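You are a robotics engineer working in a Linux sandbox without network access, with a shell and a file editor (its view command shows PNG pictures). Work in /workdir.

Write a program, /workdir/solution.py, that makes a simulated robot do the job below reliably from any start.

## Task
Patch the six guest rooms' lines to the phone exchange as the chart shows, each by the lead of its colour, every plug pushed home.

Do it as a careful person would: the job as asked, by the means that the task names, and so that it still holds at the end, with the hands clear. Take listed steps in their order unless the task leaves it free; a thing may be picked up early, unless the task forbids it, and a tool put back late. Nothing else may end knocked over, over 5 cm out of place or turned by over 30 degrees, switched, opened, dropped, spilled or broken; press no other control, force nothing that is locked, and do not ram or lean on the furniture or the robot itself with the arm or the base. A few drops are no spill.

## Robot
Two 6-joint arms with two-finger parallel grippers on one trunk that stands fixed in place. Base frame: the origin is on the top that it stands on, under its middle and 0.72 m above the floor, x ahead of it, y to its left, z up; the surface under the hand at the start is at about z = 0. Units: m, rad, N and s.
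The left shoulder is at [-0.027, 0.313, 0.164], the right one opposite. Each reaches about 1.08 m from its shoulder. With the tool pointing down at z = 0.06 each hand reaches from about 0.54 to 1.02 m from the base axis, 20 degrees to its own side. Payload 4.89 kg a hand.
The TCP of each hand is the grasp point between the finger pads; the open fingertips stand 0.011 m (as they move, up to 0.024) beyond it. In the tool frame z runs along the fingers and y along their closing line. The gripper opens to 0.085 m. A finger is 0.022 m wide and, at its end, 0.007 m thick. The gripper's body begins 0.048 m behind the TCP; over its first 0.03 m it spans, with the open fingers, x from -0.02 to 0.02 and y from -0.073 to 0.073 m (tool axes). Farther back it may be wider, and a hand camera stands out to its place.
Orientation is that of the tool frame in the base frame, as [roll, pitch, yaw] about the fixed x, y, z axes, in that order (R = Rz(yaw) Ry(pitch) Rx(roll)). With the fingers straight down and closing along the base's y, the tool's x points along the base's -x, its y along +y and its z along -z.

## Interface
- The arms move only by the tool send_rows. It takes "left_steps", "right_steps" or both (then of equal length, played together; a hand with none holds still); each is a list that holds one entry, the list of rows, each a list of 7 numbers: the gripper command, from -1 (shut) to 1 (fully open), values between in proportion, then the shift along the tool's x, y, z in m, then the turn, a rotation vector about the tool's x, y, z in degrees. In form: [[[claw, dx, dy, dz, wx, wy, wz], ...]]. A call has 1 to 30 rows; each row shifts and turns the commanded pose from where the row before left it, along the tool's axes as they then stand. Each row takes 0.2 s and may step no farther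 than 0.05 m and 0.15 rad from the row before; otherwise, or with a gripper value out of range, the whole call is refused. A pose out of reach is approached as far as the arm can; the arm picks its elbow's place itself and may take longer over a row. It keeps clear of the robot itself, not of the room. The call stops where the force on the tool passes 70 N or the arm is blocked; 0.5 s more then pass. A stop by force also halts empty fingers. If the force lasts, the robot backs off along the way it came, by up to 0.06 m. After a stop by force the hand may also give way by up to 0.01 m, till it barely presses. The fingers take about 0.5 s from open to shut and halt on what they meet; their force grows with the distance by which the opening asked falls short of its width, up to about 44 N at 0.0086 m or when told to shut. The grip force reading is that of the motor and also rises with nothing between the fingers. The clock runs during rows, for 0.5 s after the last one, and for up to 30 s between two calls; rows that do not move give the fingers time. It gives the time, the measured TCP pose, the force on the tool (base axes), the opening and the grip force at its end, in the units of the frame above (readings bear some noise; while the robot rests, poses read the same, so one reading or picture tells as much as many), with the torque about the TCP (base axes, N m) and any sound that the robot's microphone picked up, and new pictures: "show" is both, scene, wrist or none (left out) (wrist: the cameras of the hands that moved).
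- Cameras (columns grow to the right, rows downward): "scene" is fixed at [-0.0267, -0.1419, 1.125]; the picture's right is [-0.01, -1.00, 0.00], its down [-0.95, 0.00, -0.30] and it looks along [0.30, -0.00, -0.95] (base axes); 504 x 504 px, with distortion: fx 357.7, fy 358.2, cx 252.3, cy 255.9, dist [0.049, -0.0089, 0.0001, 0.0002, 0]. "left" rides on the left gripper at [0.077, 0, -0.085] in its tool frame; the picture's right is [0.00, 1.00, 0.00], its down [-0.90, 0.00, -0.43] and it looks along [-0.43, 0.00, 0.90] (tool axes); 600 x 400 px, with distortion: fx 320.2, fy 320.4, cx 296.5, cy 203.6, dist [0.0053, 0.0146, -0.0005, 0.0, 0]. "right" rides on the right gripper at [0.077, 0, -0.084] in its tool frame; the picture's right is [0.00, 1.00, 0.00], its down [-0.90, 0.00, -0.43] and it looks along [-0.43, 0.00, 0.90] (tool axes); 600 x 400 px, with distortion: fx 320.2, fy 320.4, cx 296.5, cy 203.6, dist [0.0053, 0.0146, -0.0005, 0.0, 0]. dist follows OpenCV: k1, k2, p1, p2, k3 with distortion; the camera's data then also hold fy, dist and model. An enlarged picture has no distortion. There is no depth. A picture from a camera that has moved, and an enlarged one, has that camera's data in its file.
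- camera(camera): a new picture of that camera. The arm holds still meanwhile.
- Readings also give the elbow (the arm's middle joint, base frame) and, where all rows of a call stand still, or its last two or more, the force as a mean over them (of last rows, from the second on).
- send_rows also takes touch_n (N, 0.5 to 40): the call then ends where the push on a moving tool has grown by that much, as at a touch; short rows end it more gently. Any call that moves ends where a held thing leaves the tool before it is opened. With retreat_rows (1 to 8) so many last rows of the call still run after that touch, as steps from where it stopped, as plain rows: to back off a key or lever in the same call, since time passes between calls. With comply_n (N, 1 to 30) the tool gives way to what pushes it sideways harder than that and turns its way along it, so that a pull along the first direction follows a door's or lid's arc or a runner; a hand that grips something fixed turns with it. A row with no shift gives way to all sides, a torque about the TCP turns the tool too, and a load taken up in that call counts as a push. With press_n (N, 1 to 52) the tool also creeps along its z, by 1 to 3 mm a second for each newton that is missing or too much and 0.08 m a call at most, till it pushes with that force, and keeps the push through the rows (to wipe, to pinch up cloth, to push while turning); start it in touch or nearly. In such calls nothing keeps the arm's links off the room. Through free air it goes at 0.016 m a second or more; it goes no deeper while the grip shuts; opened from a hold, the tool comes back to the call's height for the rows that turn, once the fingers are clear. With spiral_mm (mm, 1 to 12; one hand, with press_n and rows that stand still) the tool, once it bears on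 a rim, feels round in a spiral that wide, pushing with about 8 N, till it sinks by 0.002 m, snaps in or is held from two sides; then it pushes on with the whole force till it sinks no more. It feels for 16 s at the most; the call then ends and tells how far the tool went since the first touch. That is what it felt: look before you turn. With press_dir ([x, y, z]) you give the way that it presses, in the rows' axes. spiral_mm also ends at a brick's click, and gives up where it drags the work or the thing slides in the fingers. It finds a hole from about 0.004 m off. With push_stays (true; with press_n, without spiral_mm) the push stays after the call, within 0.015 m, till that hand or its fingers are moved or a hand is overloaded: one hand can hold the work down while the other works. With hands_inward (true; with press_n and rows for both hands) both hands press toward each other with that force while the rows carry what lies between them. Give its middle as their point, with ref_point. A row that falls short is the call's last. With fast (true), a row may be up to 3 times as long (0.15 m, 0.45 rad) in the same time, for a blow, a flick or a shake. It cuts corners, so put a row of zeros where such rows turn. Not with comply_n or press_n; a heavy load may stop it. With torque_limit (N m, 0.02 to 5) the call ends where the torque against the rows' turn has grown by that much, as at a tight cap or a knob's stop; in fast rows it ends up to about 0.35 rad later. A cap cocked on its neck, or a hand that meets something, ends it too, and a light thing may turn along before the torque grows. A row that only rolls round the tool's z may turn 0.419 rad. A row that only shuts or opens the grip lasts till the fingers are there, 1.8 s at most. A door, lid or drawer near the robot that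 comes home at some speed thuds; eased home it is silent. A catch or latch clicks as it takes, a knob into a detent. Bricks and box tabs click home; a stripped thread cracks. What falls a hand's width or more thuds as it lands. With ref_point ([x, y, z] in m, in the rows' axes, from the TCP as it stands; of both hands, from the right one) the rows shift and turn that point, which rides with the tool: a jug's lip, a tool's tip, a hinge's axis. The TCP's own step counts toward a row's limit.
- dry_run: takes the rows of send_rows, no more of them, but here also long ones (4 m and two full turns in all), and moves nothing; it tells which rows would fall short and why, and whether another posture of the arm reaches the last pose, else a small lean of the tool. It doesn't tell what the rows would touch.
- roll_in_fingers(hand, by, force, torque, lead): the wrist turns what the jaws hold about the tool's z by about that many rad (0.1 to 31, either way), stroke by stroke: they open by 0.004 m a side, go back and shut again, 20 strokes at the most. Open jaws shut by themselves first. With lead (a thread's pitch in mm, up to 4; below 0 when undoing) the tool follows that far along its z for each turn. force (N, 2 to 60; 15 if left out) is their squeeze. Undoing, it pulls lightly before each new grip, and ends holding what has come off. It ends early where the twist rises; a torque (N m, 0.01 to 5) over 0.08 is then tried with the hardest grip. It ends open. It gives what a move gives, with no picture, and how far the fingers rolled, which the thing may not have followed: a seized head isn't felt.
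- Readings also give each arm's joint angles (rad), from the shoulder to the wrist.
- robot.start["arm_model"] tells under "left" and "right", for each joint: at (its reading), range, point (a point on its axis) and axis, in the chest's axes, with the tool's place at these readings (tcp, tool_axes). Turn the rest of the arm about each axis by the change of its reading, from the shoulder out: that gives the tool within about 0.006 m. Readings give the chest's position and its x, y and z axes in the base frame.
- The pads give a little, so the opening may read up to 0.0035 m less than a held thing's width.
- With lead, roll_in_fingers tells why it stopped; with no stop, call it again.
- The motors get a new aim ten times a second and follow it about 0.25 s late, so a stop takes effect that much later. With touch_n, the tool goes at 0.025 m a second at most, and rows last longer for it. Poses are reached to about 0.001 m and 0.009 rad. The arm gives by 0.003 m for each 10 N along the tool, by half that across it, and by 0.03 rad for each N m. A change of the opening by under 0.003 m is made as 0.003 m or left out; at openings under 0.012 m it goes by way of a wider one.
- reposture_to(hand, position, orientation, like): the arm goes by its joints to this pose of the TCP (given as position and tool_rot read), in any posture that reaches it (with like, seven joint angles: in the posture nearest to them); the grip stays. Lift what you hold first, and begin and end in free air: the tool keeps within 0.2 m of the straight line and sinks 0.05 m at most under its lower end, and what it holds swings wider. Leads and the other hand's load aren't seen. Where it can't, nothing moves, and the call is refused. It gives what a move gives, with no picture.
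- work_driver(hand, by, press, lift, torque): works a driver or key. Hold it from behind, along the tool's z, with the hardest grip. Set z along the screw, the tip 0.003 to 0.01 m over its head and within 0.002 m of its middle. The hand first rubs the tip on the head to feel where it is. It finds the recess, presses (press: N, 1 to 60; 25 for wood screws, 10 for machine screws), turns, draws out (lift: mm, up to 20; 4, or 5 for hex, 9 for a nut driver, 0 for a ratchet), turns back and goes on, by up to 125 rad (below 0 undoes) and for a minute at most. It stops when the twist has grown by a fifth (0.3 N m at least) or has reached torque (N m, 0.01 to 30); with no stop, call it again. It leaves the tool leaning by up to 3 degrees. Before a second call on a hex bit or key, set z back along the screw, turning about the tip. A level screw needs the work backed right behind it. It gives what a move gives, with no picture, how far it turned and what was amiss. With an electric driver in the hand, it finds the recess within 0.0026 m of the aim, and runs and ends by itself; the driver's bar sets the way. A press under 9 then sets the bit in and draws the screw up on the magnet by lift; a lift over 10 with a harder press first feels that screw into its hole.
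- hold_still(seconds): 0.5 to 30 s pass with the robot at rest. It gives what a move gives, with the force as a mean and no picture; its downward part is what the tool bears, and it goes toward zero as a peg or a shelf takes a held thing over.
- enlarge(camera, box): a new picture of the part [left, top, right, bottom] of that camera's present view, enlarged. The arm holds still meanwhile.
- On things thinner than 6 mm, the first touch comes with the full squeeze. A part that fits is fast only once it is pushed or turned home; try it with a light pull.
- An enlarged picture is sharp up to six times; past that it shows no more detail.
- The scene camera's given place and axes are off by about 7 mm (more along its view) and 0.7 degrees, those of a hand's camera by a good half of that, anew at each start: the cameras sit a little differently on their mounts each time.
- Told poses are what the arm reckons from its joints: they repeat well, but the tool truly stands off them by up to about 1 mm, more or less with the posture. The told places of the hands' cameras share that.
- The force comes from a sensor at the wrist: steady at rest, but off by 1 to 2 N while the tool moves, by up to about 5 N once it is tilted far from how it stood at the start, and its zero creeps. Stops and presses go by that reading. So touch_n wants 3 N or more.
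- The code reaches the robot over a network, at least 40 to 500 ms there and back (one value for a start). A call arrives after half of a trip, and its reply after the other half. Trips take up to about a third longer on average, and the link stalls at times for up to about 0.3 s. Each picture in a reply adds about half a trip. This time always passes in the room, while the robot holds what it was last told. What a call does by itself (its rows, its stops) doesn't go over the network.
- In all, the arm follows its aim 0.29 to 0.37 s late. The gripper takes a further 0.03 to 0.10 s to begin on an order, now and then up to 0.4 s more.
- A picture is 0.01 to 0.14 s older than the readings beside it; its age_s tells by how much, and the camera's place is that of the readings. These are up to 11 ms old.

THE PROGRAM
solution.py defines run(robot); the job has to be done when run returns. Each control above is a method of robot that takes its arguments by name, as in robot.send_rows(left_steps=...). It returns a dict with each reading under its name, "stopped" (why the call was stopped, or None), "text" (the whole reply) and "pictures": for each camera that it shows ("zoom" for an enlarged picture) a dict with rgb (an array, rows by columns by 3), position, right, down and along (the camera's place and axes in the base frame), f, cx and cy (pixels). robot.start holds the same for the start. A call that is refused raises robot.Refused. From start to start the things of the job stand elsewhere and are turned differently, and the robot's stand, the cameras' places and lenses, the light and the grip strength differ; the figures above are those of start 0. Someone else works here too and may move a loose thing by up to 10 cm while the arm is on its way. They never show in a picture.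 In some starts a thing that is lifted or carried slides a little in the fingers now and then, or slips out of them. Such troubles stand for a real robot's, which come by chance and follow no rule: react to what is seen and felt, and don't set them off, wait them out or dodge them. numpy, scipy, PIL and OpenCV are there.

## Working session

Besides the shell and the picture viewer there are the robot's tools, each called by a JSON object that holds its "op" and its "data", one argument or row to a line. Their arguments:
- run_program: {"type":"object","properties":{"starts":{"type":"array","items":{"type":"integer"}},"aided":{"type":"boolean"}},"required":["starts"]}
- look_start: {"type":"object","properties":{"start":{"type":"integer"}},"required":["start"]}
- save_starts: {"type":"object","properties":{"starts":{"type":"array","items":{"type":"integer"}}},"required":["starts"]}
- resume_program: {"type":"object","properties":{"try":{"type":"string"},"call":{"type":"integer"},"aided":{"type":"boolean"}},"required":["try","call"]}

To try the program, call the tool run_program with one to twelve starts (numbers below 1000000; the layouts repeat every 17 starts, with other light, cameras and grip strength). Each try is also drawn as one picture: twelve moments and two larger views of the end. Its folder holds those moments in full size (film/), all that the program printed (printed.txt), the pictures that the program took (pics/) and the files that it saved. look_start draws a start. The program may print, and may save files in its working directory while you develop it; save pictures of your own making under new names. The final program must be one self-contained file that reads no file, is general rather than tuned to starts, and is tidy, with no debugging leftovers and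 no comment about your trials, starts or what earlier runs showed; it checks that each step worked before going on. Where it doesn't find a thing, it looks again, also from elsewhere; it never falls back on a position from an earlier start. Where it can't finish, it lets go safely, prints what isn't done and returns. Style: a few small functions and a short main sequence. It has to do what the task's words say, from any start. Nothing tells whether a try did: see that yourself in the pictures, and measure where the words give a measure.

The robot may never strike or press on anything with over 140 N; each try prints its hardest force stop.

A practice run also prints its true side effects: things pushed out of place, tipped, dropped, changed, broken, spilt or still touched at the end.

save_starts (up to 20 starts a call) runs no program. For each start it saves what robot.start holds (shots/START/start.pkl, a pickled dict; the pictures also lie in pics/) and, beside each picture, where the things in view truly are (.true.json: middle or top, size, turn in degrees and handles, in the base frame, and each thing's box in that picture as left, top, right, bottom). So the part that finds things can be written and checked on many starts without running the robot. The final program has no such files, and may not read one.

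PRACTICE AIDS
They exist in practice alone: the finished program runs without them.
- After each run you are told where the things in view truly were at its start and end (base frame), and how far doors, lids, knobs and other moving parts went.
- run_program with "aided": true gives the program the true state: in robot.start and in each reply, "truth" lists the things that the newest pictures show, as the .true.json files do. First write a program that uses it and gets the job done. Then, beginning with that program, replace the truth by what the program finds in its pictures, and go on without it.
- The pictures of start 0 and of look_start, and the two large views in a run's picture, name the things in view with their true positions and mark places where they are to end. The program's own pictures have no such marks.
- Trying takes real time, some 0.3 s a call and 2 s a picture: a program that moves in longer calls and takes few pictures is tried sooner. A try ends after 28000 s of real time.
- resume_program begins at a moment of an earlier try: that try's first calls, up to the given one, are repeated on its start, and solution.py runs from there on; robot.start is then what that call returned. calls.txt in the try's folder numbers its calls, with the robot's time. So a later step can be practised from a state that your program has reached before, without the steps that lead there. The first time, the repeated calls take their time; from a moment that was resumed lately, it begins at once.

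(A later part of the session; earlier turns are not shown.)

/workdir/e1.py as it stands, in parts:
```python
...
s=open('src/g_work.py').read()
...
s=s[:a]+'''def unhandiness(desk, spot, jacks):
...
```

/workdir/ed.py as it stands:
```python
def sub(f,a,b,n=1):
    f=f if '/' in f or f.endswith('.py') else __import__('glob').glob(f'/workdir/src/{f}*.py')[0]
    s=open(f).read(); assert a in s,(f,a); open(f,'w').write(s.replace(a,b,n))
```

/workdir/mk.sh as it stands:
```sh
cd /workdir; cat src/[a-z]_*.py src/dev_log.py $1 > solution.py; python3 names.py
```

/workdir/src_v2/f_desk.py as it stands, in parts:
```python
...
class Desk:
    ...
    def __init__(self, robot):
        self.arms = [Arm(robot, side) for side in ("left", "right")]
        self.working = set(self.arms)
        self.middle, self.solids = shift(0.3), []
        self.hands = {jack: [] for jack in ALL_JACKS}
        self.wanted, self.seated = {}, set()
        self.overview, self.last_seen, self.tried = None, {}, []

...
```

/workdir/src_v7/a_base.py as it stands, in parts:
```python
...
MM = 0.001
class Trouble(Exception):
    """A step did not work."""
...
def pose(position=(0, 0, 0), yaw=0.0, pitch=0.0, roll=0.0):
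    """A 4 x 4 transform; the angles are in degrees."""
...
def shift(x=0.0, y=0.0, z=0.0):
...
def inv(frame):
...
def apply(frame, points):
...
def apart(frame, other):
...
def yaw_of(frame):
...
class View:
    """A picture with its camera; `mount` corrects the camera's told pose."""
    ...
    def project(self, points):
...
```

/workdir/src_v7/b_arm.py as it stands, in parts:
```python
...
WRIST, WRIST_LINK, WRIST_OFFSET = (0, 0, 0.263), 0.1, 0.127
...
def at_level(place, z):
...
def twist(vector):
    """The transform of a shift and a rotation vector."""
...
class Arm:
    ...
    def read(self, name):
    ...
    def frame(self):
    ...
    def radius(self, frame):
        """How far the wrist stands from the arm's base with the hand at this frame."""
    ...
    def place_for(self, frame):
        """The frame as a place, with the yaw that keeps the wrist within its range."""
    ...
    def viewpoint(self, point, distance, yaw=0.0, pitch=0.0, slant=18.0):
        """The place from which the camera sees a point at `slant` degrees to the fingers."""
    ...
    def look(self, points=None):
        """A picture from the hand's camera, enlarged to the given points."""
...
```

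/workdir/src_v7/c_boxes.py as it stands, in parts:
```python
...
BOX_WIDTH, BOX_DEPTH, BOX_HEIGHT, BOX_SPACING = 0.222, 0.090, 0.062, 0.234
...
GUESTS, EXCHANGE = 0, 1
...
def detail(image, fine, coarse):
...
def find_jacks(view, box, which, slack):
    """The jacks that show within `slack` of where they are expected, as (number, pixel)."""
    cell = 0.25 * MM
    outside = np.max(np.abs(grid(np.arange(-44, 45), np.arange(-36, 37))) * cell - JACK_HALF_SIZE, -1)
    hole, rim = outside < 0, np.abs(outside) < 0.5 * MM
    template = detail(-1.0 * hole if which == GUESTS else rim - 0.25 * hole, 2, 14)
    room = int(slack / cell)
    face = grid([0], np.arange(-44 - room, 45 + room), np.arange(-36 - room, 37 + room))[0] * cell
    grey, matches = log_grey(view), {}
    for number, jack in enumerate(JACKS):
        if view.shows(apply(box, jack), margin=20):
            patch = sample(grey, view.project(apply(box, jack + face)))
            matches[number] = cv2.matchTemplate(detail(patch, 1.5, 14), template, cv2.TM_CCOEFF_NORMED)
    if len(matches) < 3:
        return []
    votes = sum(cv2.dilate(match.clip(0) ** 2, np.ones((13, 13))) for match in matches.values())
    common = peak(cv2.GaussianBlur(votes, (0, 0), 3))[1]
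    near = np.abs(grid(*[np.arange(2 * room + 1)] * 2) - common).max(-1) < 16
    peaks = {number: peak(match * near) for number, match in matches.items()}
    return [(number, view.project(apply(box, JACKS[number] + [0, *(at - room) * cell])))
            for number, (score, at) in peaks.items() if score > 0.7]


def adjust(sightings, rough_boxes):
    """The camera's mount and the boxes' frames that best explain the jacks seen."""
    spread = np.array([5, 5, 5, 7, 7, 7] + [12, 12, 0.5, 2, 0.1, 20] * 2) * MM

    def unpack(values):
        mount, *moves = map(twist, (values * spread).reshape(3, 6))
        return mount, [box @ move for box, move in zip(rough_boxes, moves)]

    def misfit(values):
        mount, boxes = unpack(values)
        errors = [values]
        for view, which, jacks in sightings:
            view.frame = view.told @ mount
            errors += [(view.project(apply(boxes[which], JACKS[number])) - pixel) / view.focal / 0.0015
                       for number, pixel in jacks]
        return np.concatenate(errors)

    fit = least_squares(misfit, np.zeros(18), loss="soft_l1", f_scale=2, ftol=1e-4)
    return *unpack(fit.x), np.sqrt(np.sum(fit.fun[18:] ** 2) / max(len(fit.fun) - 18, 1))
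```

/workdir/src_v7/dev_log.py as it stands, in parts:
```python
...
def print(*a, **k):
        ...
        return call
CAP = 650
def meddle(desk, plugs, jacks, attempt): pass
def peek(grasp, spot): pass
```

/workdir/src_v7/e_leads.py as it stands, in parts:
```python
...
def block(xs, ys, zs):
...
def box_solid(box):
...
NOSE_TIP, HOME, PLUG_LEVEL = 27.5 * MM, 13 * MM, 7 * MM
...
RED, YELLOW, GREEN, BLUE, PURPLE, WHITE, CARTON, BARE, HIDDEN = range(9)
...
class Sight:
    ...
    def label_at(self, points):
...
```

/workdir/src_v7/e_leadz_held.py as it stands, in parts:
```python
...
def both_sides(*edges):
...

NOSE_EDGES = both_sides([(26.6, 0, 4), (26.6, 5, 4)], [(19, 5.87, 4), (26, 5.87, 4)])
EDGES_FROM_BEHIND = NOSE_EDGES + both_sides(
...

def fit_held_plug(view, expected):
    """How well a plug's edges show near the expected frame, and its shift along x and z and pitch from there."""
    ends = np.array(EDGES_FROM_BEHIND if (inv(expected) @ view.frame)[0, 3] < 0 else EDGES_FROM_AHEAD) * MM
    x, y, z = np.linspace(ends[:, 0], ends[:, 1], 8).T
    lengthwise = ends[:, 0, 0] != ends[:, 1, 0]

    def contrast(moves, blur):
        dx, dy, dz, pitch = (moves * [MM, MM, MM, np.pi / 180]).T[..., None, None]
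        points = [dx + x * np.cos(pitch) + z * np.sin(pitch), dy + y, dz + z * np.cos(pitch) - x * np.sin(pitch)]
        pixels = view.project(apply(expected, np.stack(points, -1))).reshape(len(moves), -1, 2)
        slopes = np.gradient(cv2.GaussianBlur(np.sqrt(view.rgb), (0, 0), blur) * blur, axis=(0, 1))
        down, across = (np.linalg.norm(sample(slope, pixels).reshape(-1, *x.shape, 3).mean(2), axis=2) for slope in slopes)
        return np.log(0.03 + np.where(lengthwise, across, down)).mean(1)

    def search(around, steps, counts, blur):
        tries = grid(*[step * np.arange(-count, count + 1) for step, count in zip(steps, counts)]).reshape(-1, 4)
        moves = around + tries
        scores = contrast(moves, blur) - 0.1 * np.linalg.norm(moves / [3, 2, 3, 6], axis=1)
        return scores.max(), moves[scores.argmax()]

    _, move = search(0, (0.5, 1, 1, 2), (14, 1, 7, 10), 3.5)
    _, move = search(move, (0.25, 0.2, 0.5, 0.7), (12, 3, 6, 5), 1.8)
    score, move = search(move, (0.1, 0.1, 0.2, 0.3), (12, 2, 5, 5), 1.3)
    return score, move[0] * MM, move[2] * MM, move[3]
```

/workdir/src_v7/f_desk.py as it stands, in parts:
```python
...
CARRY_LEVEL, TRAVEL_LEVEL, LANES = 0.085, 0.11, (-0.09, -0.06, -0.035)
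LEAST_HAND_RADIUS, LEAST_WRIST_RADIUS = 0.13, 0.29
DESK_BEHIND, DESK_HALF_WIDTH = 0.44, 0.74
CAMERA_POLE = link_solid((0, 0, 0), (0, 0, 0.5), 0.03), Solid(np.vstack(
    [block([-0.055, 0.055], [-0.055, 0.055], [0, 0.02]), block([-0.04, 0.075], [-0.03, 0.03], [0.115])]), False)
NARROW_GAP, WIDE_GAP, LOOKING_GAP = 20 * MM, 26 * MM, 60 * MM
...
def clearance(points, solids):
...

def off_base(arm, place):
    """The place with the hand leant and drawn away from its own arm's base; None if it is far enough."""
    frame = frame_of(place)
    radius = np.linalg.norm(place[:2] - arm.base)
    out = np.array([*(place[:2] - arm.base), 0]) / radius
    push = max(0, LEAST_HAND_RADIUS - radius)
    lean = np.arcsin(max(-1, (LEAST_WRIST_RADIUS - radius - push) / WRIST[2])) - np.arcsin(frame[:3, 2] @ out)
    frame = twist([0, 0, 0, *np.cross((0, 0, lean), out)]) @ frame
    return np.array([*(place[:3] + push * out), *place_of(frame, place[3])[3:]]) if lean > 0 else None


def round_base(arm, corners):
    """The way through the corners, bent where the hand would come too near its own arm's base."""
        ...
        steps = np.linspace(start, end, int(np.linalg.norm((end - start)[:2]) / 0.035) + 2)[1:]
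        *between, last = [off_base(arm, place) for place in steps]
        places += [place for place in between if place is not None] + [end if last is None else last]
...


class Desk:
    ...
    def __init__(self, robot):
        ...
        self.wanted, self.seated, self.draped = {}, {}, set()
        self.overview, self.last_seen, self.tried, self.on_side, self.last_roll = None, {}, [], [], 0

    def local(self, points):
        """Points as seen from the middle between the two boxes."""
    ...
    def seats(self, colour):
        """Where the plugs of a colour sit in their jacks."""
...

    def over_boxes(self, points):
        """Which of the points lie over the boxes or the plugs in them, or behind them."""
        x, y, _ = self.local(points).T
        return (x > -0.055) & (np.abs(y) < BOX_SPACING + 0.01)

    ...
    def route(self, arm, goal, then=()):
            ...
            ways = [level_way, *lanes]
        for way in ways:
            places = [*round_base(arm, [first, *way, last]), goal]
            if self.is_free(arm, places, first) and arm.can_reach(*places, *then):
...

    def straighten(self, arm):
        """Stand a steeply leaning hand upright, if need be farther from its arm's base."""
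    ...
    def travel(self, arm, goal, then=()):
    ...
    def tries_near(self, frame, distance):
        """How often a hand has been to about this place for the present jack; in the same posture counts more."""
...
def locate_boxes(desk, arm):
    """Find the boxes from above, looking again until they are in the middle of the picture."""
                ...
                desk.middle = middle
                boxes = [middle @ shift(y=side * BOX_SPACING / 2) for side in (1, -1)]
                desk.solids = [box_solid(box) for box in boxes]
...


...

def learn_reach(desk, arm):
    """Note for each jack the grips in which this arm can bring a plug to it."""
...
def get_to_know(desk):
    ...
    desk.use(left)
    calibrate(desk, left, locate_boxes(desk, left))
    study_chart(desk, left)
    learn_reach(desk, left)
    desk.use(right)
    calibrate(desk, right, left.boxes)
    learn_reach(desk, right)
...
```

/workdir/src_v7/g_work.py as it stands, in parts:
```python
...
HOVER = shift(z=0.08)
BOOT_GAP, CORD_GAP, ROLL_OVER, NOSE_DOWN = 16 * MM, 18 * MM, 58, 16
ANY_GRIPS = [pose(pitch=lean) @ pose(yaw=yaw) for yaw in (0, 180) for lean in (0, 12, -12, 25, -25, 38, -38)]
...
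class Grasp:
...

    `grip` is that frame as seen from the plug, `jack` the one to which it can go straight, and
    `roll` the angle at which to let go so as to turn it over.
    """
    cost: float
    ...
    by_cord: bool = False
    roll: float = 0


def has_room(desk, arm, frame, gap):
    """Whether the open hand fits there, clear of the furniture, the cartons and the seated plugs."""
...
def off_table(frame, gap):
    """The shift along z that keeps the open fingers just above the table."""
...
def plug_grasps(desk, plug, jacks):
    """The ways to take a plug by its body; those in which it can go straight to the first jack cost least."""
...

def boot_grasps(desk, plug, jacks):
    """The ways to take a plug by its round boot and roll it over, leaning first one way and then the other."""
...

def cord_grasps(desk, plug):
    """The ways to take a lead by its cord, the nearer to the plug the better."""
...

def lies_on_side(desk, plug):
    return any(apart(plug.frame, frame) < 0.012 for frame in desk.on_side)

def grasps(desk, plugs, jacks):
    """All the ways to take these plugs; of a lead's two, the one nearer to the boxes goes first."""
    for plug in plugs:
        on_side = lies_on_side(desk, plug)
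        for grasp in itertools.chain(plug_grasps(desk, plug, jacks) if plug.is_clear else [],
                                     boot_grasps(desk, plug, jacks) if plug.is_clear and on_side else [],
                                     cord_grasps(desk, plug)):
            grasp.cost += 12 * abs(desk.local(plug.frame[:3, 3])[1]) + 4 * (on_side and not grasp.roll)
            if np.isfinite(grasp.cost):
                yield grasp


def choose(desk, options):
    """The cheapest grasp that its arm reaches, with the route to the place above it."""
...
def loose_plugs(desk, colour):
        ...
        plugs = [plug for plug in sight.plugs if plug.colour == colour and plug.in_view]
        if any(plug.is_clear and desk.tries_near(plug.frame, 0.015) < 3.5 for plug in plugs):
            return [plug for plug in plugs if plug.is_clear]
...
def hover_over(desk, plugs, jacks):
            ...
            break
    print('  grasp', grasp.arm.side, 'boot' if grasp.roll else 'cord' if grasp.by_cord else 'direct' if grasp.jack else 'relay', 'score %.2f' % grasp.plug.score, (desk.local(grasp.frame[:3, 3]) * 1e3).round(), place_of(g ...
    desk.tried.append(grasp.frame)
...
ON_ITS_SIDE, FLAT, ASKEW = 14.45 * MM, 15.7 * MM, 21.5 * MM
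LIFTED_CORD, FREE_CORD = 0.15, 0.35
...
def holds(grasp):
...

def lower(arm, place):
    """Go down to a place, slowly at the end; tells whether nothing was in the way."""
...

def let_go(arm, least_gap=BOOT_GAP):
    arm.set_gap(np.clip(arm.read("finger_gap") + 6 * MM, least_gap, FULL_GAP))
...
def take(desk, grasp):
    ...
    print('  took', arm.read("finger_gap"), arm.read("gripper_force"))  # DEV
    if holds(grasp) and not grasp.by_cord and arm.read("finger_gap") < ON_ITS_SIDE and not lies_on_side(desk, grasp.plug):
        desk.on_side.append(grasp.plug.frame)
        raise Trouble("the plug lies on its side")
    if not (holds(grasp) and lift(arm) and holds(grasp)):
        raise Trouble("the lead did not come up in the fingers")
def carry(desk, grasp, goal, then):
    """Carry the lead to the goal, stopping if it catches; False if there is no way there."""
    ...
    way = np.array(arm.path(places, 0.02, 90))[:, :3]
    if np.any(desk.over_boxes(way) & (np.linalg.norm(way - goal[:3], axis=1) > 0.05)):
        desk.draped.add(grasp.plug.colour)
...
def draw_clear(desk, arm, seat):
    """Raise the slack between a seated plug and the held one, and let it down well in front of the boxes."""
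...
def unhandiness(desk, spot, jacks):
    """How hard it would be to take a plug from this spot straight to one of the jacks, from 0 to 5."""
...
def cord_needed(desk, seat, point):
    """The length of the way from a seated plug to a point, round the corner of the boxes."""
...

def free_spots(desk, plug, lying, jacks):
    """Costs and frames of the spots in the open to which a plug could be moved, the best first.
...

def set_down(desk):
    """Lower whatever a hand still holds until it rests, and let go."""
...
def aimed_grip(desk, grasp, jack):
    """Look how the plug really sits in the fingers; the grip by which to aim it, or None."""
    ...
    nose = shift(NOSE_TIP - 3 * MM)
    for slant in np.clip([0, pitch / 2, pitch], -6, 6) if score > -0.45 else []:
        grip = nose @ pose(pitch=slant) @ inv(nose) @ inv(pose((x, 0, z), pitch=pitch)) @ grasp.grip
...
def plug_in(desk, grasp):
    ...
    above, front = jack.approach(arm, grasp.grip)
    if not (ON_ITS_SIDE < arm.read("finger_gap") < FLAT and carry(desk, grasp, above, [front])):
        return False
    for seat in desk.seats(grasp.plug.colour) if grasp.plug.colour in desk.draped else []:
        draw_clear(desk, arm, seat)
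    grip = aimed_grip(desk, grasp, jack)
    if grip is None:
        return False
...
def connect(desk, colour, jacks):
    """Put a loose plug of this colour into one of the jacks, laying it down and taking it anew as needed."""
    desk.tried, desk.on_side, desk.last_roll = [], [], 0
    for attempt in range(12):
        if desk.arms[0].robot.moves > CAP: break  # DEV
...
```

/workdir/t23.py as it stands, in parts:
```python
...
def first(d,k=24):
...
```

View /workdir/v/a.png

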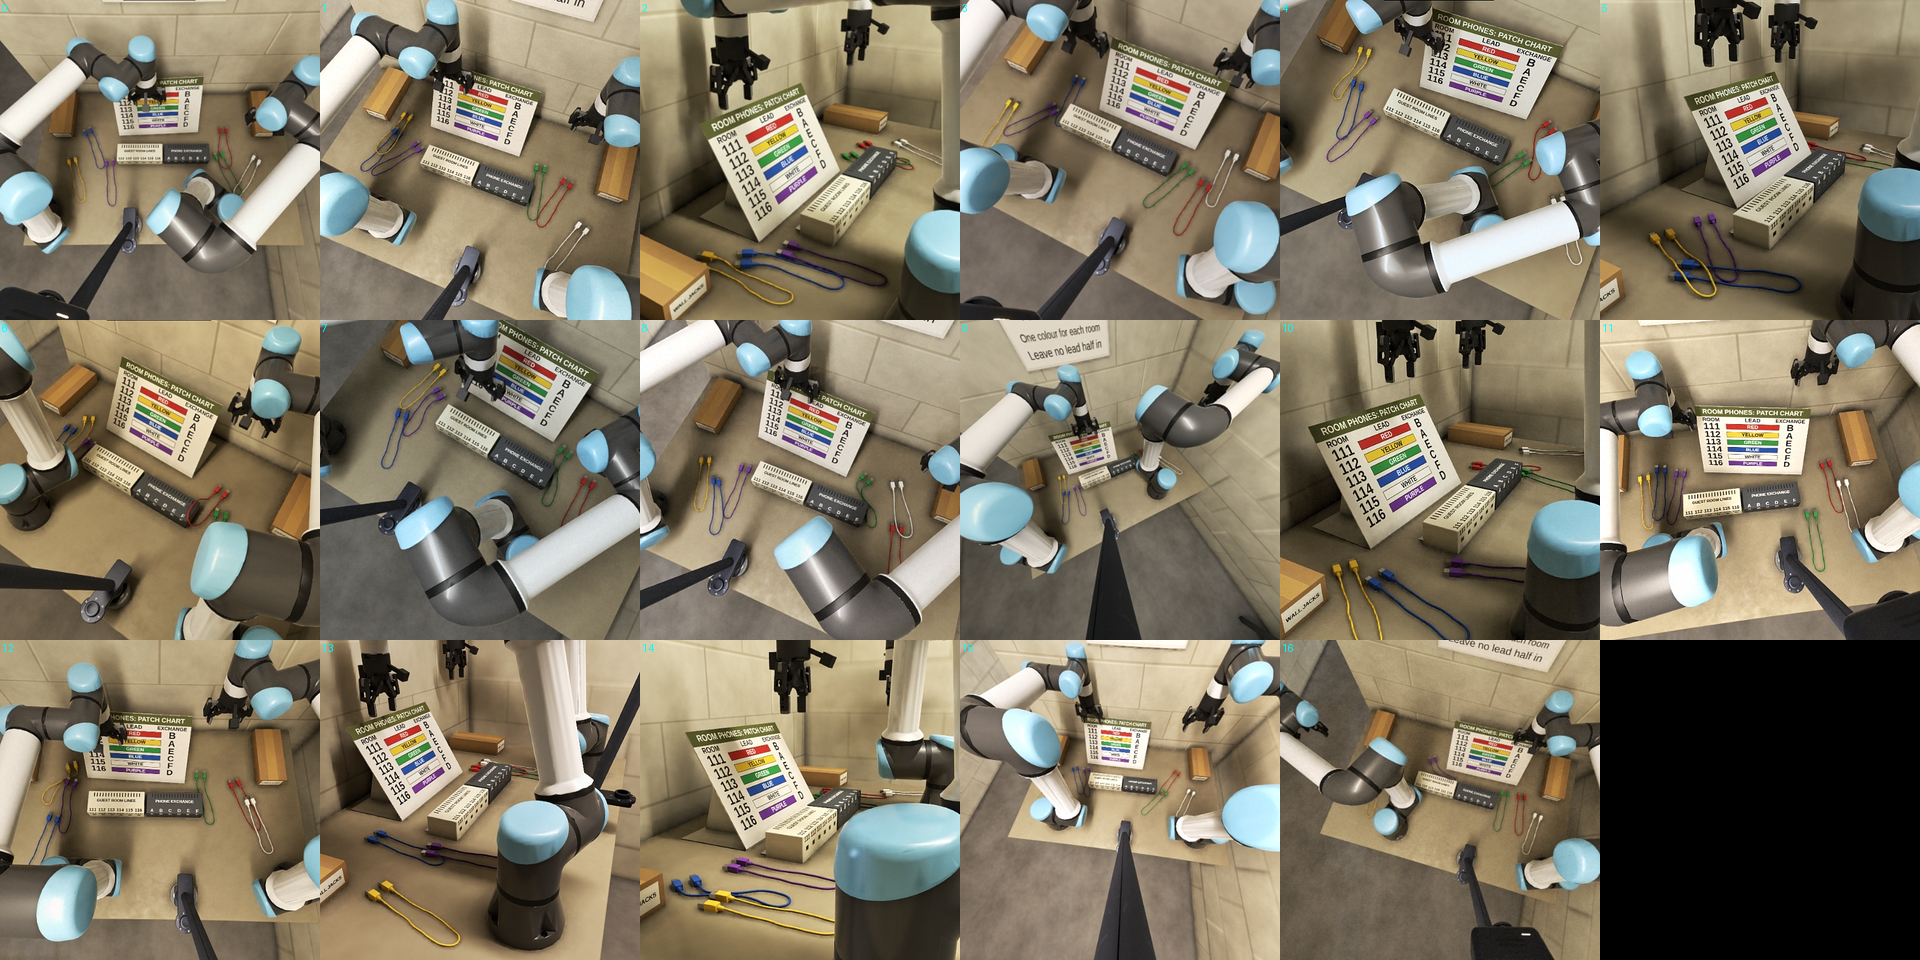

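```bash
cd /workdir && cat > e5.py <<'E'
from ed import *
import re
def cut(f,a,b,new=''):
    f=__import__('glob').glob(f'/workdir/src/{f}*.py')[0]; s=open(f).read(); i=s.index(a); j=s.index(b,i); open(f,'w').write(s[:i]+new+s[j:])
# A
sub('c_','''    hole, rim = outside < 0, np.abs(outside) < 0.5 * MM
    template = detail(-1.0 * hole if which == GUESTS else rim - 0.25 * hole, 2, 14)''','''    dark_hole, bright_rim = -1.0 * (outside < 0), (outside < 0.5 * MM) - 1.6 * (outside < -0.5 * MM)
    template = detail(dark_hole if which == GUESTS else bright_rim, 2, 14)''')
cut('c_','def adjust(','    def misfit','''def adjust(sightings, middle):
    """The camera's mount and the boxes' frames, beside a rough middle, that best explain the jacks seen."""
    spread = np.array([[5, 5, 5, 7, 7, 7], [12, 12, 0.4, 1.5, 0.1, 20], [3, 3, 0.3, 1.5, 0.1, 10]]) * MM

    def unpack(values):
        mount, both, each = values.reshape(3, 6) * spread
        return twist(mount), [middle @ twist(both) @ shift(y=side * BOX_SPACING / 2) @ twist(side * each)
                              for side in (1, -1)]

''')
cut('f_','''                boxes = [middle @ shift(y=side''','def learn_reach','''                desk.solids = [box_solid(middle @ shift(y=side * BOX_SPACING / 2)) for side in (1, -1)]
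                return
    raise Trouble("the jack boxes were not found")


def calibrate(desk, arm):
    """Look at the jacks from several sides to learn the camera's mount and the boxes' frames."""
    sightings = []
    arm.mount, arm.boxes, _ = adjust(sightings, desk.middle)
    for aside in (35, 20):
        postures = (0, -20, 0.24), (-aside, -15, 0.2), (0, 0, 0.2), (aside, -15, 0.2)
        for which, (yaw, pitch, distance) in itertools.product((GUESTS, EXCHANGE)[::arm.sign], postures):
            row = apply(arm.boxes[which], block([0], [-0.125, 0.125], [0.01, 0.06]))
            if any(desk.travel(arm, arm.viewpoint(row.mean(0), distance, yaw, lean, 28)) for lean in (pitch, 0)):
                view = arm.look(row)
                sightings.append((view, which, find_jacks(view, arm.boxes[which], which, 0.02)))
                arm.mount, arm.boxes, _ = adjust(sightings, desk.middle)
        sightings = [(view, which, find_jacks(view, arm.boxes[which], which, 3 * MM)) for view, which, _ in sightings]
        arm.mount, arm.boxes, misfit = adjust(sightings, desk.middle)
        print('calibrated', arm.side, [len(s[2]) for s in sightings], round(misfit, 2), (arm.boxes[0] + arm.boxes[1])[:3, 3] / 2)  # DEV
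        counts = np.bincount([which for _, which, jacks in sightings for _ in jacks], minlength=2)
        if counts.min() >= 10 and misfit < 1.5:
            desk.middle = arm.boxes[GUESTS] @ shift(y=-BOX_SPACING / 2)
            desk.middle = pose((*desk.middle[:2, 3], 0), yaw_of(desk.middle))
            desk.solids[:2] = map(box_solid, arm.boxes)
            return
    raise Trouble(f"the {arm.side} camera did not make out the jacks")


''')
sub('f_','''            desk.middle = arm.boxes[GUESTS] @ shift(y=-BOX_SPACING / 2)
            desk.middle = pose((*desk.middle[:2, 3], 0), yaw_of(desk.middle))
''','''            between = np.mean(arm.boxes, axis=0)
            desk.middle = pose((*between[:2, 3], 0), yaw_of(between))
''')
sub('f_','''    calibrate(desk, left, locate_boxes(desk, left))''','''    locate_boxes(desk, left)
    calibrate(desk, left)''')
sub('f_','calibrate(desk, right, left.boxes)','calibrate(desk, right)')
# held from ahead
cut('e_leadz','NOSE_EDGES =','def fit_held','''EDGES_FROM_BEHIND = both_sides(
    [(26.6, 0, 4), (26.6, 5, 4)], [(19, 5.87, 4), (26, 5.87, 4)], [(14.5, 0, 6.6), (14.5, 5, 6.6)],
    [(-8.1, 4.1, -6.6), (-8.1, 5.8, -6.6)], [(-19, 2.9, 0), (-15, 3.4, 0)])
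EDGES_FROM_AHEAD = both_sides(
    [(28, 0, 1.5), (28, 4.5, 1.5)], [(26, 0, 4), (26, 5, 4)], [(19, 5.87, 4), (25.5, 5.87, 4)],
    [(15.1, 0, 4), (15.1, 5, 4)], [(-8.1, 4, 6.6), (-8.1, 5.8, 6.6)])


''')
# B
sub('f_','LEAST_HAND_RADIUS, LEAST_WRIST_RADIUS = 0.13, 0.29','LEAST_HAND_RADIUS, WRIST_RADII = 0.13, (0.29, 0.35)')
sub('f_','def off_base(arm, place):','def off_base(arm, place, wrist_radius):')
sub('f_','(LEAST_WRIST_RADIUS - radius','(wrist_radius - radius')
sub('f_','def round_base(arm, corners):','def round_base(arm, corners, wrist_radius=WRIST_RADII[0]):')
sub('f_','[off_base(arm, place) for','[off_base(arm, place, wrist_radius) for')
sub('f_','''        for way in ways:
            places = [*round_base(arm, [first, *way, last]), goal]''','''        for way, wrist_radius in itertools.product(ways, WRIST_RADII if carrying else WRIST_RADII[:1]):
            places = [*round_base(arm, [first, *way, last], wrist_radius), goal]''')
sub('f_','''    def over_boxes(self, points):
        """Which of the points lie over the boxes or the plugs in them, or behind them."""
        x, y, _ = self.local(points).T
        return (x > -0.055) &''','''    def over_boxes(self, points, margin=0.055):
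        """Which of the points lie over the boxes, behind them or within a margin in front of them."""
        x, y, _ = self.local(points).T
        return (x > -margin) &''')
sub('f_','self.overview, self.last_seen, self.tried, self.on_side, self.last_roll = None, {}, [], [], 0','self.overview, self.last_seen, self.tried = None, {}, []')
# C
sub('g_','BOOT_GAP, CORD_GAP, ROLL_OVER, NOSE_DOWN = 16 * MM, 18 * MM, 58, 16','CORD_GAP = 18 * MM')
sub('g_','''    `grip` is that frame as seen from the plug, `jack` the one to which it can go straight, and
    `roll` the angle at which to let go so as to turn it over.
''','''    `grip` is that frame as seen from the plug, and `jack` the one to which it can go straight.
''')
sub('g_','    roll: float = 0\n','')
cut('g_','def boot_grasps','def cord_grasps')
cut('g_','def lies_on_side','def choose','''def grasps(desk, plugs, jacks):
    """All the ways to take these plugs; of a lead's two, the one nearer to the boxes goes first."""
    for plug in plugs:
        for grasp in itertools.chain(plug_grasps(desk, plug, jacks) if plug.is_clear else [], cord_grasps(desk, plug)):
            grasp.cost += 12 * abs(desk.local(plug.frame[:3, 3])[1])
            if np.isfinite(grasp.cost):
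                yield grasp


''')
sub('g_',"'boot' if grasp.roll else ",'')
sub('g_','0.015) < 3.5 for plug','0.015) < 6 for plug')
cut('g_','    if holds(grasp) and not grasp.by_cord and arm.read','    if not (holds(grasp) and lift')
sub('g_','least_gap=BOOT_GAP','least_gap=CORD_GAP')
sub('g_','''def lower(arm''','''def holds_flat(arm):
    return ON_ITS_SIDE < arm.read("finger_gap") < FLAT


def lower(arm''')
sub('g_','if not (ON_ITS_SIDE < arm.read("finger_gap") < FLAT and carry','if not (holds_flat(arm) and carry')
sub('g_','desk.over_boxes(way) & (np.linalg.norm(way - goal[:3], axis=1) > 0.05)):','desk.over_boxes(way, 0.02)):')
sub('g_','if np.any(desk.over_boxes(way, 0.02)):','if desk.over_boxes(way, 0.02).any():')
sub('g_','''    for seat in desk.seats(grasp.plug.colour) if grasp.plug.colour in desk.draped else []:
        draw_clear(desk, arm, seat)
    grip = aimed_grip(desk, grasp, jack)
''','''    grip, colour = aimed_grip(desk, grasp, jack), grasp.plug.colour
    if grip is not None and colour in desk.draped and desk.seats(colour):
        desk.draped.discard(colour)
        draw_clear(desk, arm, desk.seats(colour)[0])
        grip = aimed_grip(desk, grasp, jack)
''')
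sub('g_','if score > -0.45 else','if score > -0.3 else')
sub('g_','    desk.tried, desk.on_side, desk.last_roll = [], [], 0\n','    desk.tried = []\n')
E
PYTHONPATH=. python3 e5.py; grep -n "draw " runs/02[13]*/out.txt | awk -F: '{print $1}' | sort | uniq -c; grep -B4 "draw " runs/021_start{19,20,21,23,24,27,30,32}/out.txt | grep -E "\->|grasp|draw" | cut -c1-130 | head -40
```

```text
      5 runs/021_start17/out.txt
      1 runs/021_start19/out.txt
      1 runs/021_start22/out.txt
      1 runs/021_start23/out.txt
      1 runs/021_start24/out.txt
     23 runs/023_start34/out.txt
      1 runs/023_start35/out.txt
      1 runs/023_start36/out.txt
      3 runs/023_start39/out.txt
      2 runs/023_start41/out.txt
      1 runs/023_start42/out.txt
      2 runs/023_start45/out.txt
      1 runs/023_start48/out.txt
      1 runs/023_start50/out.txt
runs/021_start19/out.txt-green -> room 113  call 405 t 626.3
runs/021_start19/out.txt-  grasp right direct score 0.88 [ 105. -247.    7.] [-30.   0.   0.] 0.026000000000000002 true [-2.6 -1.2
runs/021_start19/out.txt:  draw -0.16 0.36 0.16
runs/021_start23/out.txt-purple -> exchange D  call 283 t 359.7
runs/021_start23/out.txt-  grasp right direct score 0.94 [-97. 138.   7.] [54.  0.  0.] 0.026000000000000002 true [ 0.8 -0.3 -0. ]
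runs/021_start23/out.txt:  draw -0.16 0.36 0.32
runs/021_start24/out.txt-green -> room 113  call 407 t 532.0
runs/021_start24/out.txt-  grasp right direct score 0.94 [  42. -267.    7.] [-4.  0. 10.] 0.02 true [-0.4  0.  -0. ] 90
runs/021_start24/out.txt:  draw -0.16 0.36 0.16
```

```bash
cd /workdir && cat >> ed.py <<'E'
def cut(f,a,b,new=''):
    f=__import__('glob').glob(f'/workdir/src/{f}*.py')[0]; s=open(f).read(); i=s.index(a); j=s.index(b,i); open(f,'w').write(s[:i]+new+s[j:])
E
cat > e6.py <<'E'
from ed import *
cut('g_','def free_spots','def set_down','''def strain(desk, plug, lying, spot, tipped):
    """What speaks against a spot as seen from the lead's other end; a tipped plug wants its lead spread out."""
    cost = 0
    for seat in desk.seats(plug.colour):
        slack = FREE_CORD - cord_needed(desk, seat, spot[:3, 3])
        cost += max(-40 * slack, 15 * slack * tipped)
    for twin in other_plugs(desk, plug):
        if twin.colour == plug.colour:
            beside, moved = apply(inv(lying), [twin.frame[:3, 3], spot[:3, 3]])[:, 1]
            cost += 30 * max(0, (0.13 if tipped else 0.06) - (beside - moved) * np.sign(beside))
    return cost


def other_plugs(desk, plug):
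    return [other for other in desk.overview.plugs if other.is_clear and apart(other.frame, plug.frame) > 0.012]


def free_spots(desk, grasp, jacks, tipped):
    """Costs and frames of the spots in the open to which a plug could be moved.

    A cord that is pushed back or bent aside arches up and tips its plug over. So the spots fan out
    from a point on the cord, and those that draw it a little straighter cost least.
    """
    plug, lying = grasp.plug, grasp.frame @ inv(grasp.grip)
    lying = pose((*lying[:2, 3], PLUG_LEVEL), yaw_of(lying))
    solids = [*desk.solids, *CAMERA_POLE, *(other.solid for other in other_plugs(desk, plug))]
    for pull, swing in itertools.product(np.arange(-0.16, 0.25, 0.02), np.arange(-96, 97, 8)):
        pivot = lying @ pose((min(pull, 0) - LIFTED_CORD, 0, 0), swing)
        spot = pivot @ pose((max(pull, 0) + LIFTED_CORD, 0, 0), swing / 4)
        around = apply(spot, block(np.arange(-35, 36, 5), np.arange(-24, 25, 3), [0]) * MM)
        room, tail = clearance(around, solids), apply(spot, block([-0.12, -0.09, -0.06], [0], [0]))
        if (room < 0.01 or desk.over_boxes(around).any() or clearance(tail, desk.solids) < 0
                or min(np.linalg.norm(spot[:2, 3] - arm.base) for arm in desk.arms) < 0.14):
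            continue
        labels = desk.overview.label_at(around)
        cost = 25 * np.mean(labels < BARE) - 21 * np.mean(labels == plug.colour) + 1.5 * np.mean(labels == HIDDEN)
        cost += 25 * max(0, 0.02 - pull) + 4 * max(0, pull) + (swing / 50) ** 2 + strain(desk, plug, lying, spot, tipped)
        cost += 30 * max(0, 0.04 - room) + 8 * max(0, desk.local(spot[:3, 3])[0] - 0.17)
        yield cost + unhandiness(desk, spot, jacks) + 0.5 * desk.tries_near(spot, 0.03), spot


def ways_to_lay(desk, grasp, spots, gap):
    """The spot and the hand's place for each way to lay a plug down, the best first."""
    options = [(cost + abs(roll) / 30, roll, spot) for cost, spot in spots for roll in (0, 20, -20)]
    arm, offered = grasp.arm, []
    for _, roll, spot in sorted(options, key=lambda option: option[0]):
        frame = spot @ pose(roll=roll) @ grasp.grip
        frame = shift(z=1 * MM) @ off_table(frame, gap) @ frame
        place, spine = arm.place_for(frame), apply(frame, np.linspace((0, 0, 0), WRIST, 5))
        if (arm.radius(frame) > 0.24 and abs(place[3] - arm.place_for(grasp.frame)[3]) < 200
                and cdist(spine[:, :2], [(0, 0), *(each.base for each in desk.arms)]).min() > 0.14
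                and not any(roll == other_roll and apart(spot, other) < 0.03 for other, other_roll in offered)
                and all(has_room(desk, arm, frame @ shift(z=back), gap) for back in (0, 0.015))):
            offered.append((spot, roll))
            arm.roll = f'{_:.1f} {roll}'  # DEV
            yield spot, place


def lay_down(desk, grasp, jacks):
    """Lay the plug where it can be taken anew."""
    arm, gap = grasp.arm, CORD_GAP if grasp.by_cord else WIDE_GAP
    tipped = bool(grasp.jack) or not (grasp.by_cord or holds_flat(arm))
    for spot, place in itertools.islice(ways_to_lay(desk, grasp, free_spots(desk, grasp, jacks, tipped), gap), 25):
        if carry(desk, grasp, at_level(place, CARRY_LEVEL), [place]):
            print('  lay', arm.roll, (desk.local(spot[:3, 3]) * 1e3).round(), round(yaw_of(spot)), 'TIPPED' * tipped)  # DEV
            lower(arm, place)
            peek(grasp, spot)  # DEV
            let_go(arm, gap)
            desk.straighten(arm)
            desk.last_seen[grasp.plug.colour] = spot[:3, 3]
            return
    raise Trouble("no free spot is in reach")


''')
E
PYTHONPATH=. python3 e6.py; sh mk.sh; cat t18.py st.py src/x_stress.py.txt; cat > t28.py <<'E'
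from t23 import *
# offline calibration replay
for d in sorted(glob.glob('runs/023*'))+sorted(glob.glob('runs/021_start2*')):
    L=first(d); T=open(d+'/out.txt').read()
    m=re.findall(r'boxes \S+ \[\s*(\S+)\s+(\S+)\s*\] (\S+)',T)[-1]; middle=pose((float(m[0]),float(m[1]),0),float(m[2]))
    for side in('left','right'):
        M=[l for l in L if l['side']==side and not l['tag'] and l['pic'].get('dist') is None]; S=[]; mount,boxes,_=adjust(S,middle)
        for l in M:
            v=View(l['pic'],mount); w=int(np.argmin([np.linalg.norm(v.project(apply(b,(0,0,.035)))-v.size/2) for b in boxes]))
            S.append((v,w,find_jacks(v,boxes[w],w,.02))); mount,boxes,_=adjust(S,middle)
        c=''.join(str(len(s[2])) for s in S)
        S=[(v,w,find_jacks(v,boxes[w],w,3*MM)) for v,w,_ in S]; mount,boxes,mis=adjust(S,middle)
        old=[l for l in L if l['side']==side][-1]['boxes']
        print(d[5:],side[0],c,''.join(str(len(s[2])) for s in S),round(mis,2),*[(b[:3,3]-o[:3,3])*1e3 for b,o in zip(boxes,old)])
        b=np.mean(boxes,0); middle=pose((*b[:2,3],0),yaw_of(b))
E
python3 t28.py
```

```text
from devlib import *
ims=[]
for run,n,c,js in (('021_start22',316,1,[Jack(1,0)]),('021_start27',512,0,[Jack(0,0)]),('021_start30',447,0,[Jack(0,0)]),('021_start11',336,3,[Jack(0,3),Jack(1,2)]),('021_start22',352,1,[Jack(1,0)]),('021_start32',346,4,[Jack(1,3)]),('021_start23',265,4,[Jack(1,3)]),('021_start21',366,4,[Jack(0,5),Jack(1,3)]),('021_start24',496,0,[Jack(0,0)])):
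    desk,S,l=desk_at(run,n)
    P=[p for p in S.plugs if p.colour==c and p.is_clear and all(np.linalg.norm(s-p.frame[:3,3])>.04 for s in desk.seats(c))]
    if n in(352,496): desk.on_side=[p.frame for p in P]
    t=time.time(); G=sorted(grasps(desk,P,js),key=lambda g:g.cost); print(run,n,len(G),round(time.time()-t,1))
    if not G: continue
    g=G[0]; print('  ',round(g.cost,2),g.arm.side,g.jack,g.by_cord,g.roll,desk.local(g.frame[:3,3])*1e3,place_of(g.frame)[3:])
    g.arm.aim=g.arm.place_for(g.frame); t=time.time(); im=S.view.rgb.astype(np.uint8); desk.tried=[g.frame]
    for k,(cost,spot,place) in enumerate(itertools.islice(ways_to_lay(desk,g,free_spots(desk,g.plug,g.frame@inv(g.grip),js)),3)):
        if k==0: print('  lay',round(cost,2),g.arm.roll,desk.local(spot[:3,3])*1e3,round(yaw_of(spot)),round(time.time()-t,2))
        draw_plug(im,S.view,spot,[(0,255,0),(255,255,0),(255,0,0)][k])
    draw_plug(im,S.view,g.plug.frame); ims.append(im)
mont(ims,'v/a.png',3,560,373,['']*len(ims))
import sys,re,glob
# one line per start: per jack a string of attempt outcomes
for d in sorted(glob.glob('runs/%03d_start*'%int(sys.argv[1])),key=lambda d:int(d.split('start')[1])):
    T=open(d+'/out.txt').read(); parts=re.split(r'\n(?=\w+ -> )',T); out=[]; last=None
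    for p in parts[1:]:
        k=re.match(r'(\w)\w* -> \w+ (\w+)',p); k=k.group(1)+k.group(2)
        g=re.search(r'grasp \w+ (\w+)',p); g=g.group(1)[0] if g else '?'
        t=re.search(r'took ([\d.]+)',p); t=float(t.group(1)) if t else 0
        c='+' if ' in at' in p else 's' if 'on its side' in p else 'N' if 'NOT IN' in p else '!' if 'Trying' in p else 'h' if 'held' in p else 'a' if t>.0157 else 'S' if .012<t<.01445 else g.upper()
        if 'FORCED' in p: c='*'+c
        if k!=last: out.append(k+':'); last=k
        out[-1]+=c
    print(d[9:],' '.join(o for o in out if not o.endswith(':+')),re.findall(r'PRESS AGAIN.*|Giving.*|LEFT.*',T),'thud'*T.count('thud'))

CAP = 1000
_rng = np.random.default_rng()
def meddle(desk, plugs, jacks, attempt):
    desk.no_direct = False
    if attempt: return
    r = _rng.random()
    if len(jacks) == 1 and r < 0.6:
        print('  FORCED ROLL'); desk.on_side += [p.frame for p in plugs]; desk.no_direct = True
    elif len(jacks) == 1 or r < 0.15:
        print('  FORCED RELAY'); desk.no_direct = True
def peek(grasp, spot):
    if not grasp.roll: return
    arm = grasp.arm; box = apply(spot, block([-.06, .05], [-.04, .04], [0, .02]))
    arm.robot.tag = 'p0'; arm.look(box)
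    arm.set_gap(BOOT_GAP)
    arm.robot.tag = 'p1'; arm.look(box)
023_start34 l 66666666 66666666 0.25 [ 0.01 -0.   -0.  ] [-8.12 -1.89 -0.22]
023_start34 r 66666666 66666666 0.26 [0.   0.01 0.03] [-0.    0.    0.03]
023_start35 l 66666666 66666666 0.28 [-0.   -0.01 -0.01] [ 0.   -0.01 -0.02]
023_start35 r 66666666 66666666 0.33 [ 0.   -0.    0.15] [ 0.01 -0.    0.14]
023_start36 l 66666666 66666666 0.29 [ 0.   -0.    0.05] [ 0.01 -0.    0.03]
023_start36 r 66666666 66666666 0.27 [-0.01 -0.01 -0.16] [-0.01 -0.02 -0.14]
023_start37 l 66666666 66666666 0.32 [ 0.    0.   -0.03] [-0.    0.   -0.02]
023_start37 r 66666666 66666666 0.2 [0.01 0.02 0.1 ] [0.   0.01 0.12]
023_start39 l 66666666 66666666 0.32 [-0.   -0.    0.01] [ 0.   -0.    0.01]
023_start39 r 66666666 66666666 0.28 [-0.01 -0.01 -0.07] [ 0.   -0.01 -0.08]
023_start41 l 66666666 66666666 0.21 [ 0.   -0.    0.05] [ 0.01 -0.    0.04]
023_start41 r 66666666 66666666 0.23 [-0.01  0.   -0.12] [-0.    0.   -0.13]
023_start42 l 66666666 66666666 0.35 [ 0.    0.01 -0.01] [-0.    0.01 -0.01]
023_start42 r 66666666 66666666 0.23 [ 0.01 -0.    0.05] [-0.   -0.    0.08]
023_start43 l 66666666 66666666 0.43 [ 0.   -0.   -0.04] [-0.   -0.   -0.03]
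023_start43 r 66666666 66666666 0.29 [0.   0.   0.19] [0.01 0.01 0.18]
023_start45 l 6666666 6666666 0.21 [-0.01 -0.    0.  ] [ 0.    0.   -0.02]
023_start45 r 66666666 66666666 0.26 [ 0.01 -0.02  0.06] [ 0.   -0.02  0.05]
023_start46 l 66666666 66666666 0.24 [ 0. -0.  0.] [-0.   -0.    0.01]
023_start46 r 66666666 66666666 0.34 [0.01 0.01 0.08] [0.   0.01 0.09]
023_start48 l 66666666 66666666 0.25 [ 0.  0. -0.] [ 0.   -0.   -0.01]
023_start48 r 66666666 66666666 0.25 [ 0.01 -0.02  0.08] [ 0.   -0.02  0.1 ]
023_start50 l 66666666 66666666 0.21 [-0.   -0.   -0.04] [-0.   -0.   -0.04]
023_start50 r 66666666 66666666 0.37 [0.01 0.01 0.17] [0.01 0.01 0.17]
021_start20 l 66666666 66666666 0.28 [ 0.    0.01 -0.01] [-0.  0. -0.]
021_start20 r 66666666 66666666 0.32 [0.   0.   0.03] [-0.    0.01  0.03]
021_start21 l 66666666 66666666 0.26 [ 0.   -0.    0.03] [ 0.   -0.    0.02]
021_start21 r 66666666 66666666 0.3 [-0.   -0.   -0.11] [-0.01 -0.01 -0.11]
021_start22 l 66666666 66666666 0.22 [-0. -0. -0.] [ 0. -0. -0.]
021_start22 r 66666666 66666666 0.31 [-0.    0.    0.01] [0. 0. 0.]
021_start23 l 66666666 66666666 0.29 [-0.01 -0.01 -0.03] [ 0.   -0.01 -0.04]
021_start23 r 66666666 66666666 0.24 [ 0.   -0.01  0.14] [ 0.01 -0.01  0.12]
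021_start24 l 66666666 66666666 0.28 [ 0. -0.  0.] [-0.   -0.    0.01]
021_start24 r 66666666 66666666 0.28 [-0.01  0.   -0.01] [ 0.    0.   -0.02]
021_start27 l 66666666 66666666 0.38 [ 0.   -0.01  0.05] [ 0.   -0.01  0.05]
021_start27 r 66666666 66666666 0.3 [-0.01  0.01 -0.12] [-0.    0.01 -0.13]
```

```bash
cd /workdir && python3 - <<'E'
s=open('t18.py').read()
s=s.replace("    if n in(352,496): desk.on_side=[p.frame for p in P]\n","").replace("g.by_cord,g.roll,","g.by_cord,").replace("(cost,spot,place)","(spot,place)").replace("free_spots(desk,g.plug,g.frame@inv(g.grip),js))","free_spots(desk,g,js,n in(352,496)),WIDE_GAP)").replace("round(cost,2),g.arm.roll","g.arm.roll")
open('t18.py','w').write(s)
open('src/x_stress.py.txt','w').write('''
CAP = 900
_rng = np.random.default_rng()
def meddle(desk, plugs, jacks, attempt):
    desk.no_direct = not attempt and _rng.random() < 0.5
    if desk.no_direct: print('  FORCED RELAY')
''')
E
python3 t18.py
```

```text
021_start22 316 73 0.2
   8.39 left None False [128.93 367.27   9.76] [19. 38.  0.]
  lay 0.8 0 [152.92 280.24   7.11] -21 0.85
021_start27 512 36 0.4
   5.08 right room 111 False [   9.3  -260.24    8.24] [-40.34  14.77  10.35]
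  lay 0.3 0 [  38.77 -326.93    6.2 ] -53 0.62
021_start30 447 66 0.5
   8.96 right None True [  12.05 -274.47    5.42] [-16.3  12.    0. ]
  lay 0.8 0 [  19.74 -390.65    6.86] -66 0.78
021_start11 336 568 1.2
   5.6 left exchange C False [220.23 317.84   6.73] [0. 0. 0.]
  lay 1.6 0 [301.14 286.21   6.74] -10 1.0
021_start22 352 345 0.8
   4.44 left exchange A False [-19.04 355.54   7.12] [69.  0.  0.]
  lay 0.7 0 [-86.12 487.8    7.13] 99 0.74
021_start32 346 48 0.4
   6.97 left None False [-19.81 249.99   9.78] [51. 38. -0.]
  lay 0.3 0 [ 30.2  312.43   7.15] 51 0.57
021_start23 265 236 0.6
   7.71 right None True [-47.16 203.65   3.65] [34.84  0.    0.  ]
  lay 1.4 0 [-78.63 278.65   7.21] 75 0.53
021_start21 366 1190 1.7
   6.65 left None True [-83.44 179.41   3.3 ] [69.1  0.   0. ]
  lay 0.7 0 [ 15.19 324.62   6.92] 59 0.72
021_start24 496 370 1.5
   3.66 right room 111 False [  -9.71 -303.04    7.04] [-51.   0.   0.]
  lay 0.6 0 [  65.89 -345.84    7.04] -41 0.83
```

View /workdir/v/a.png

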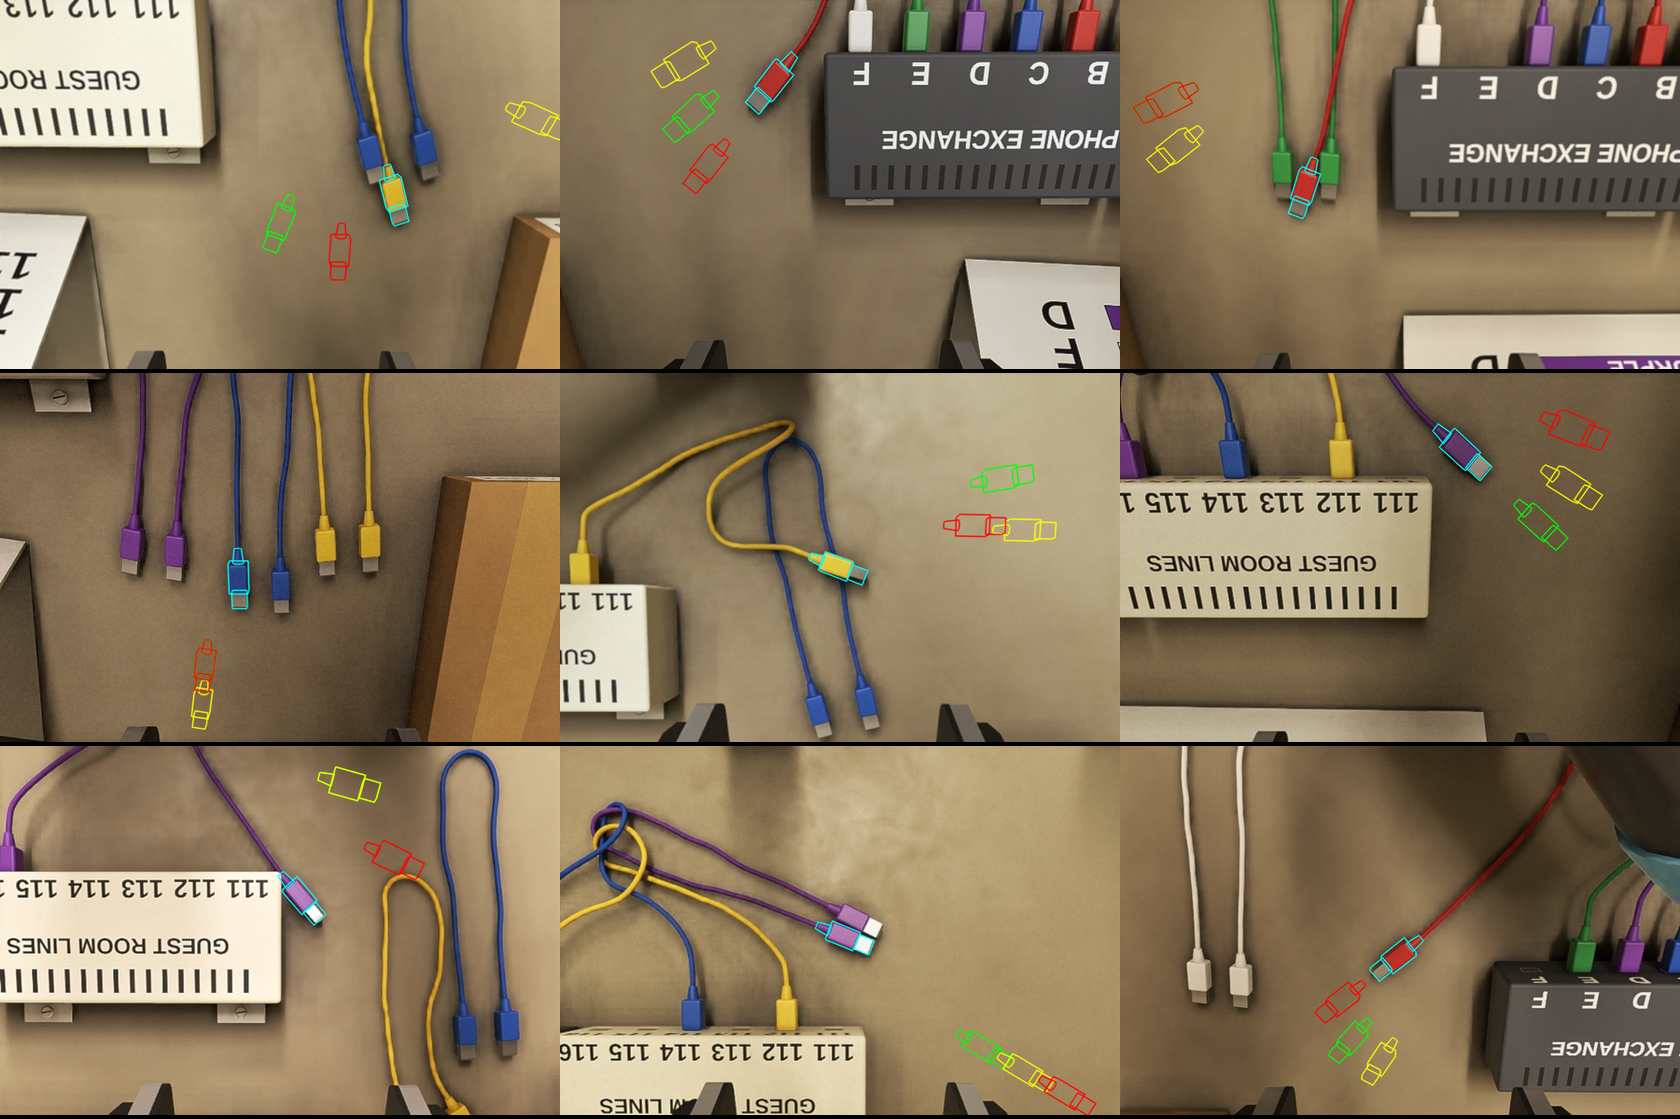

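```bash
cd /workdir && sed -i 's/^CAP = 650/CAP = 750/' src/dev_log.py && sh mk.sh
```

```text
(no output)
```

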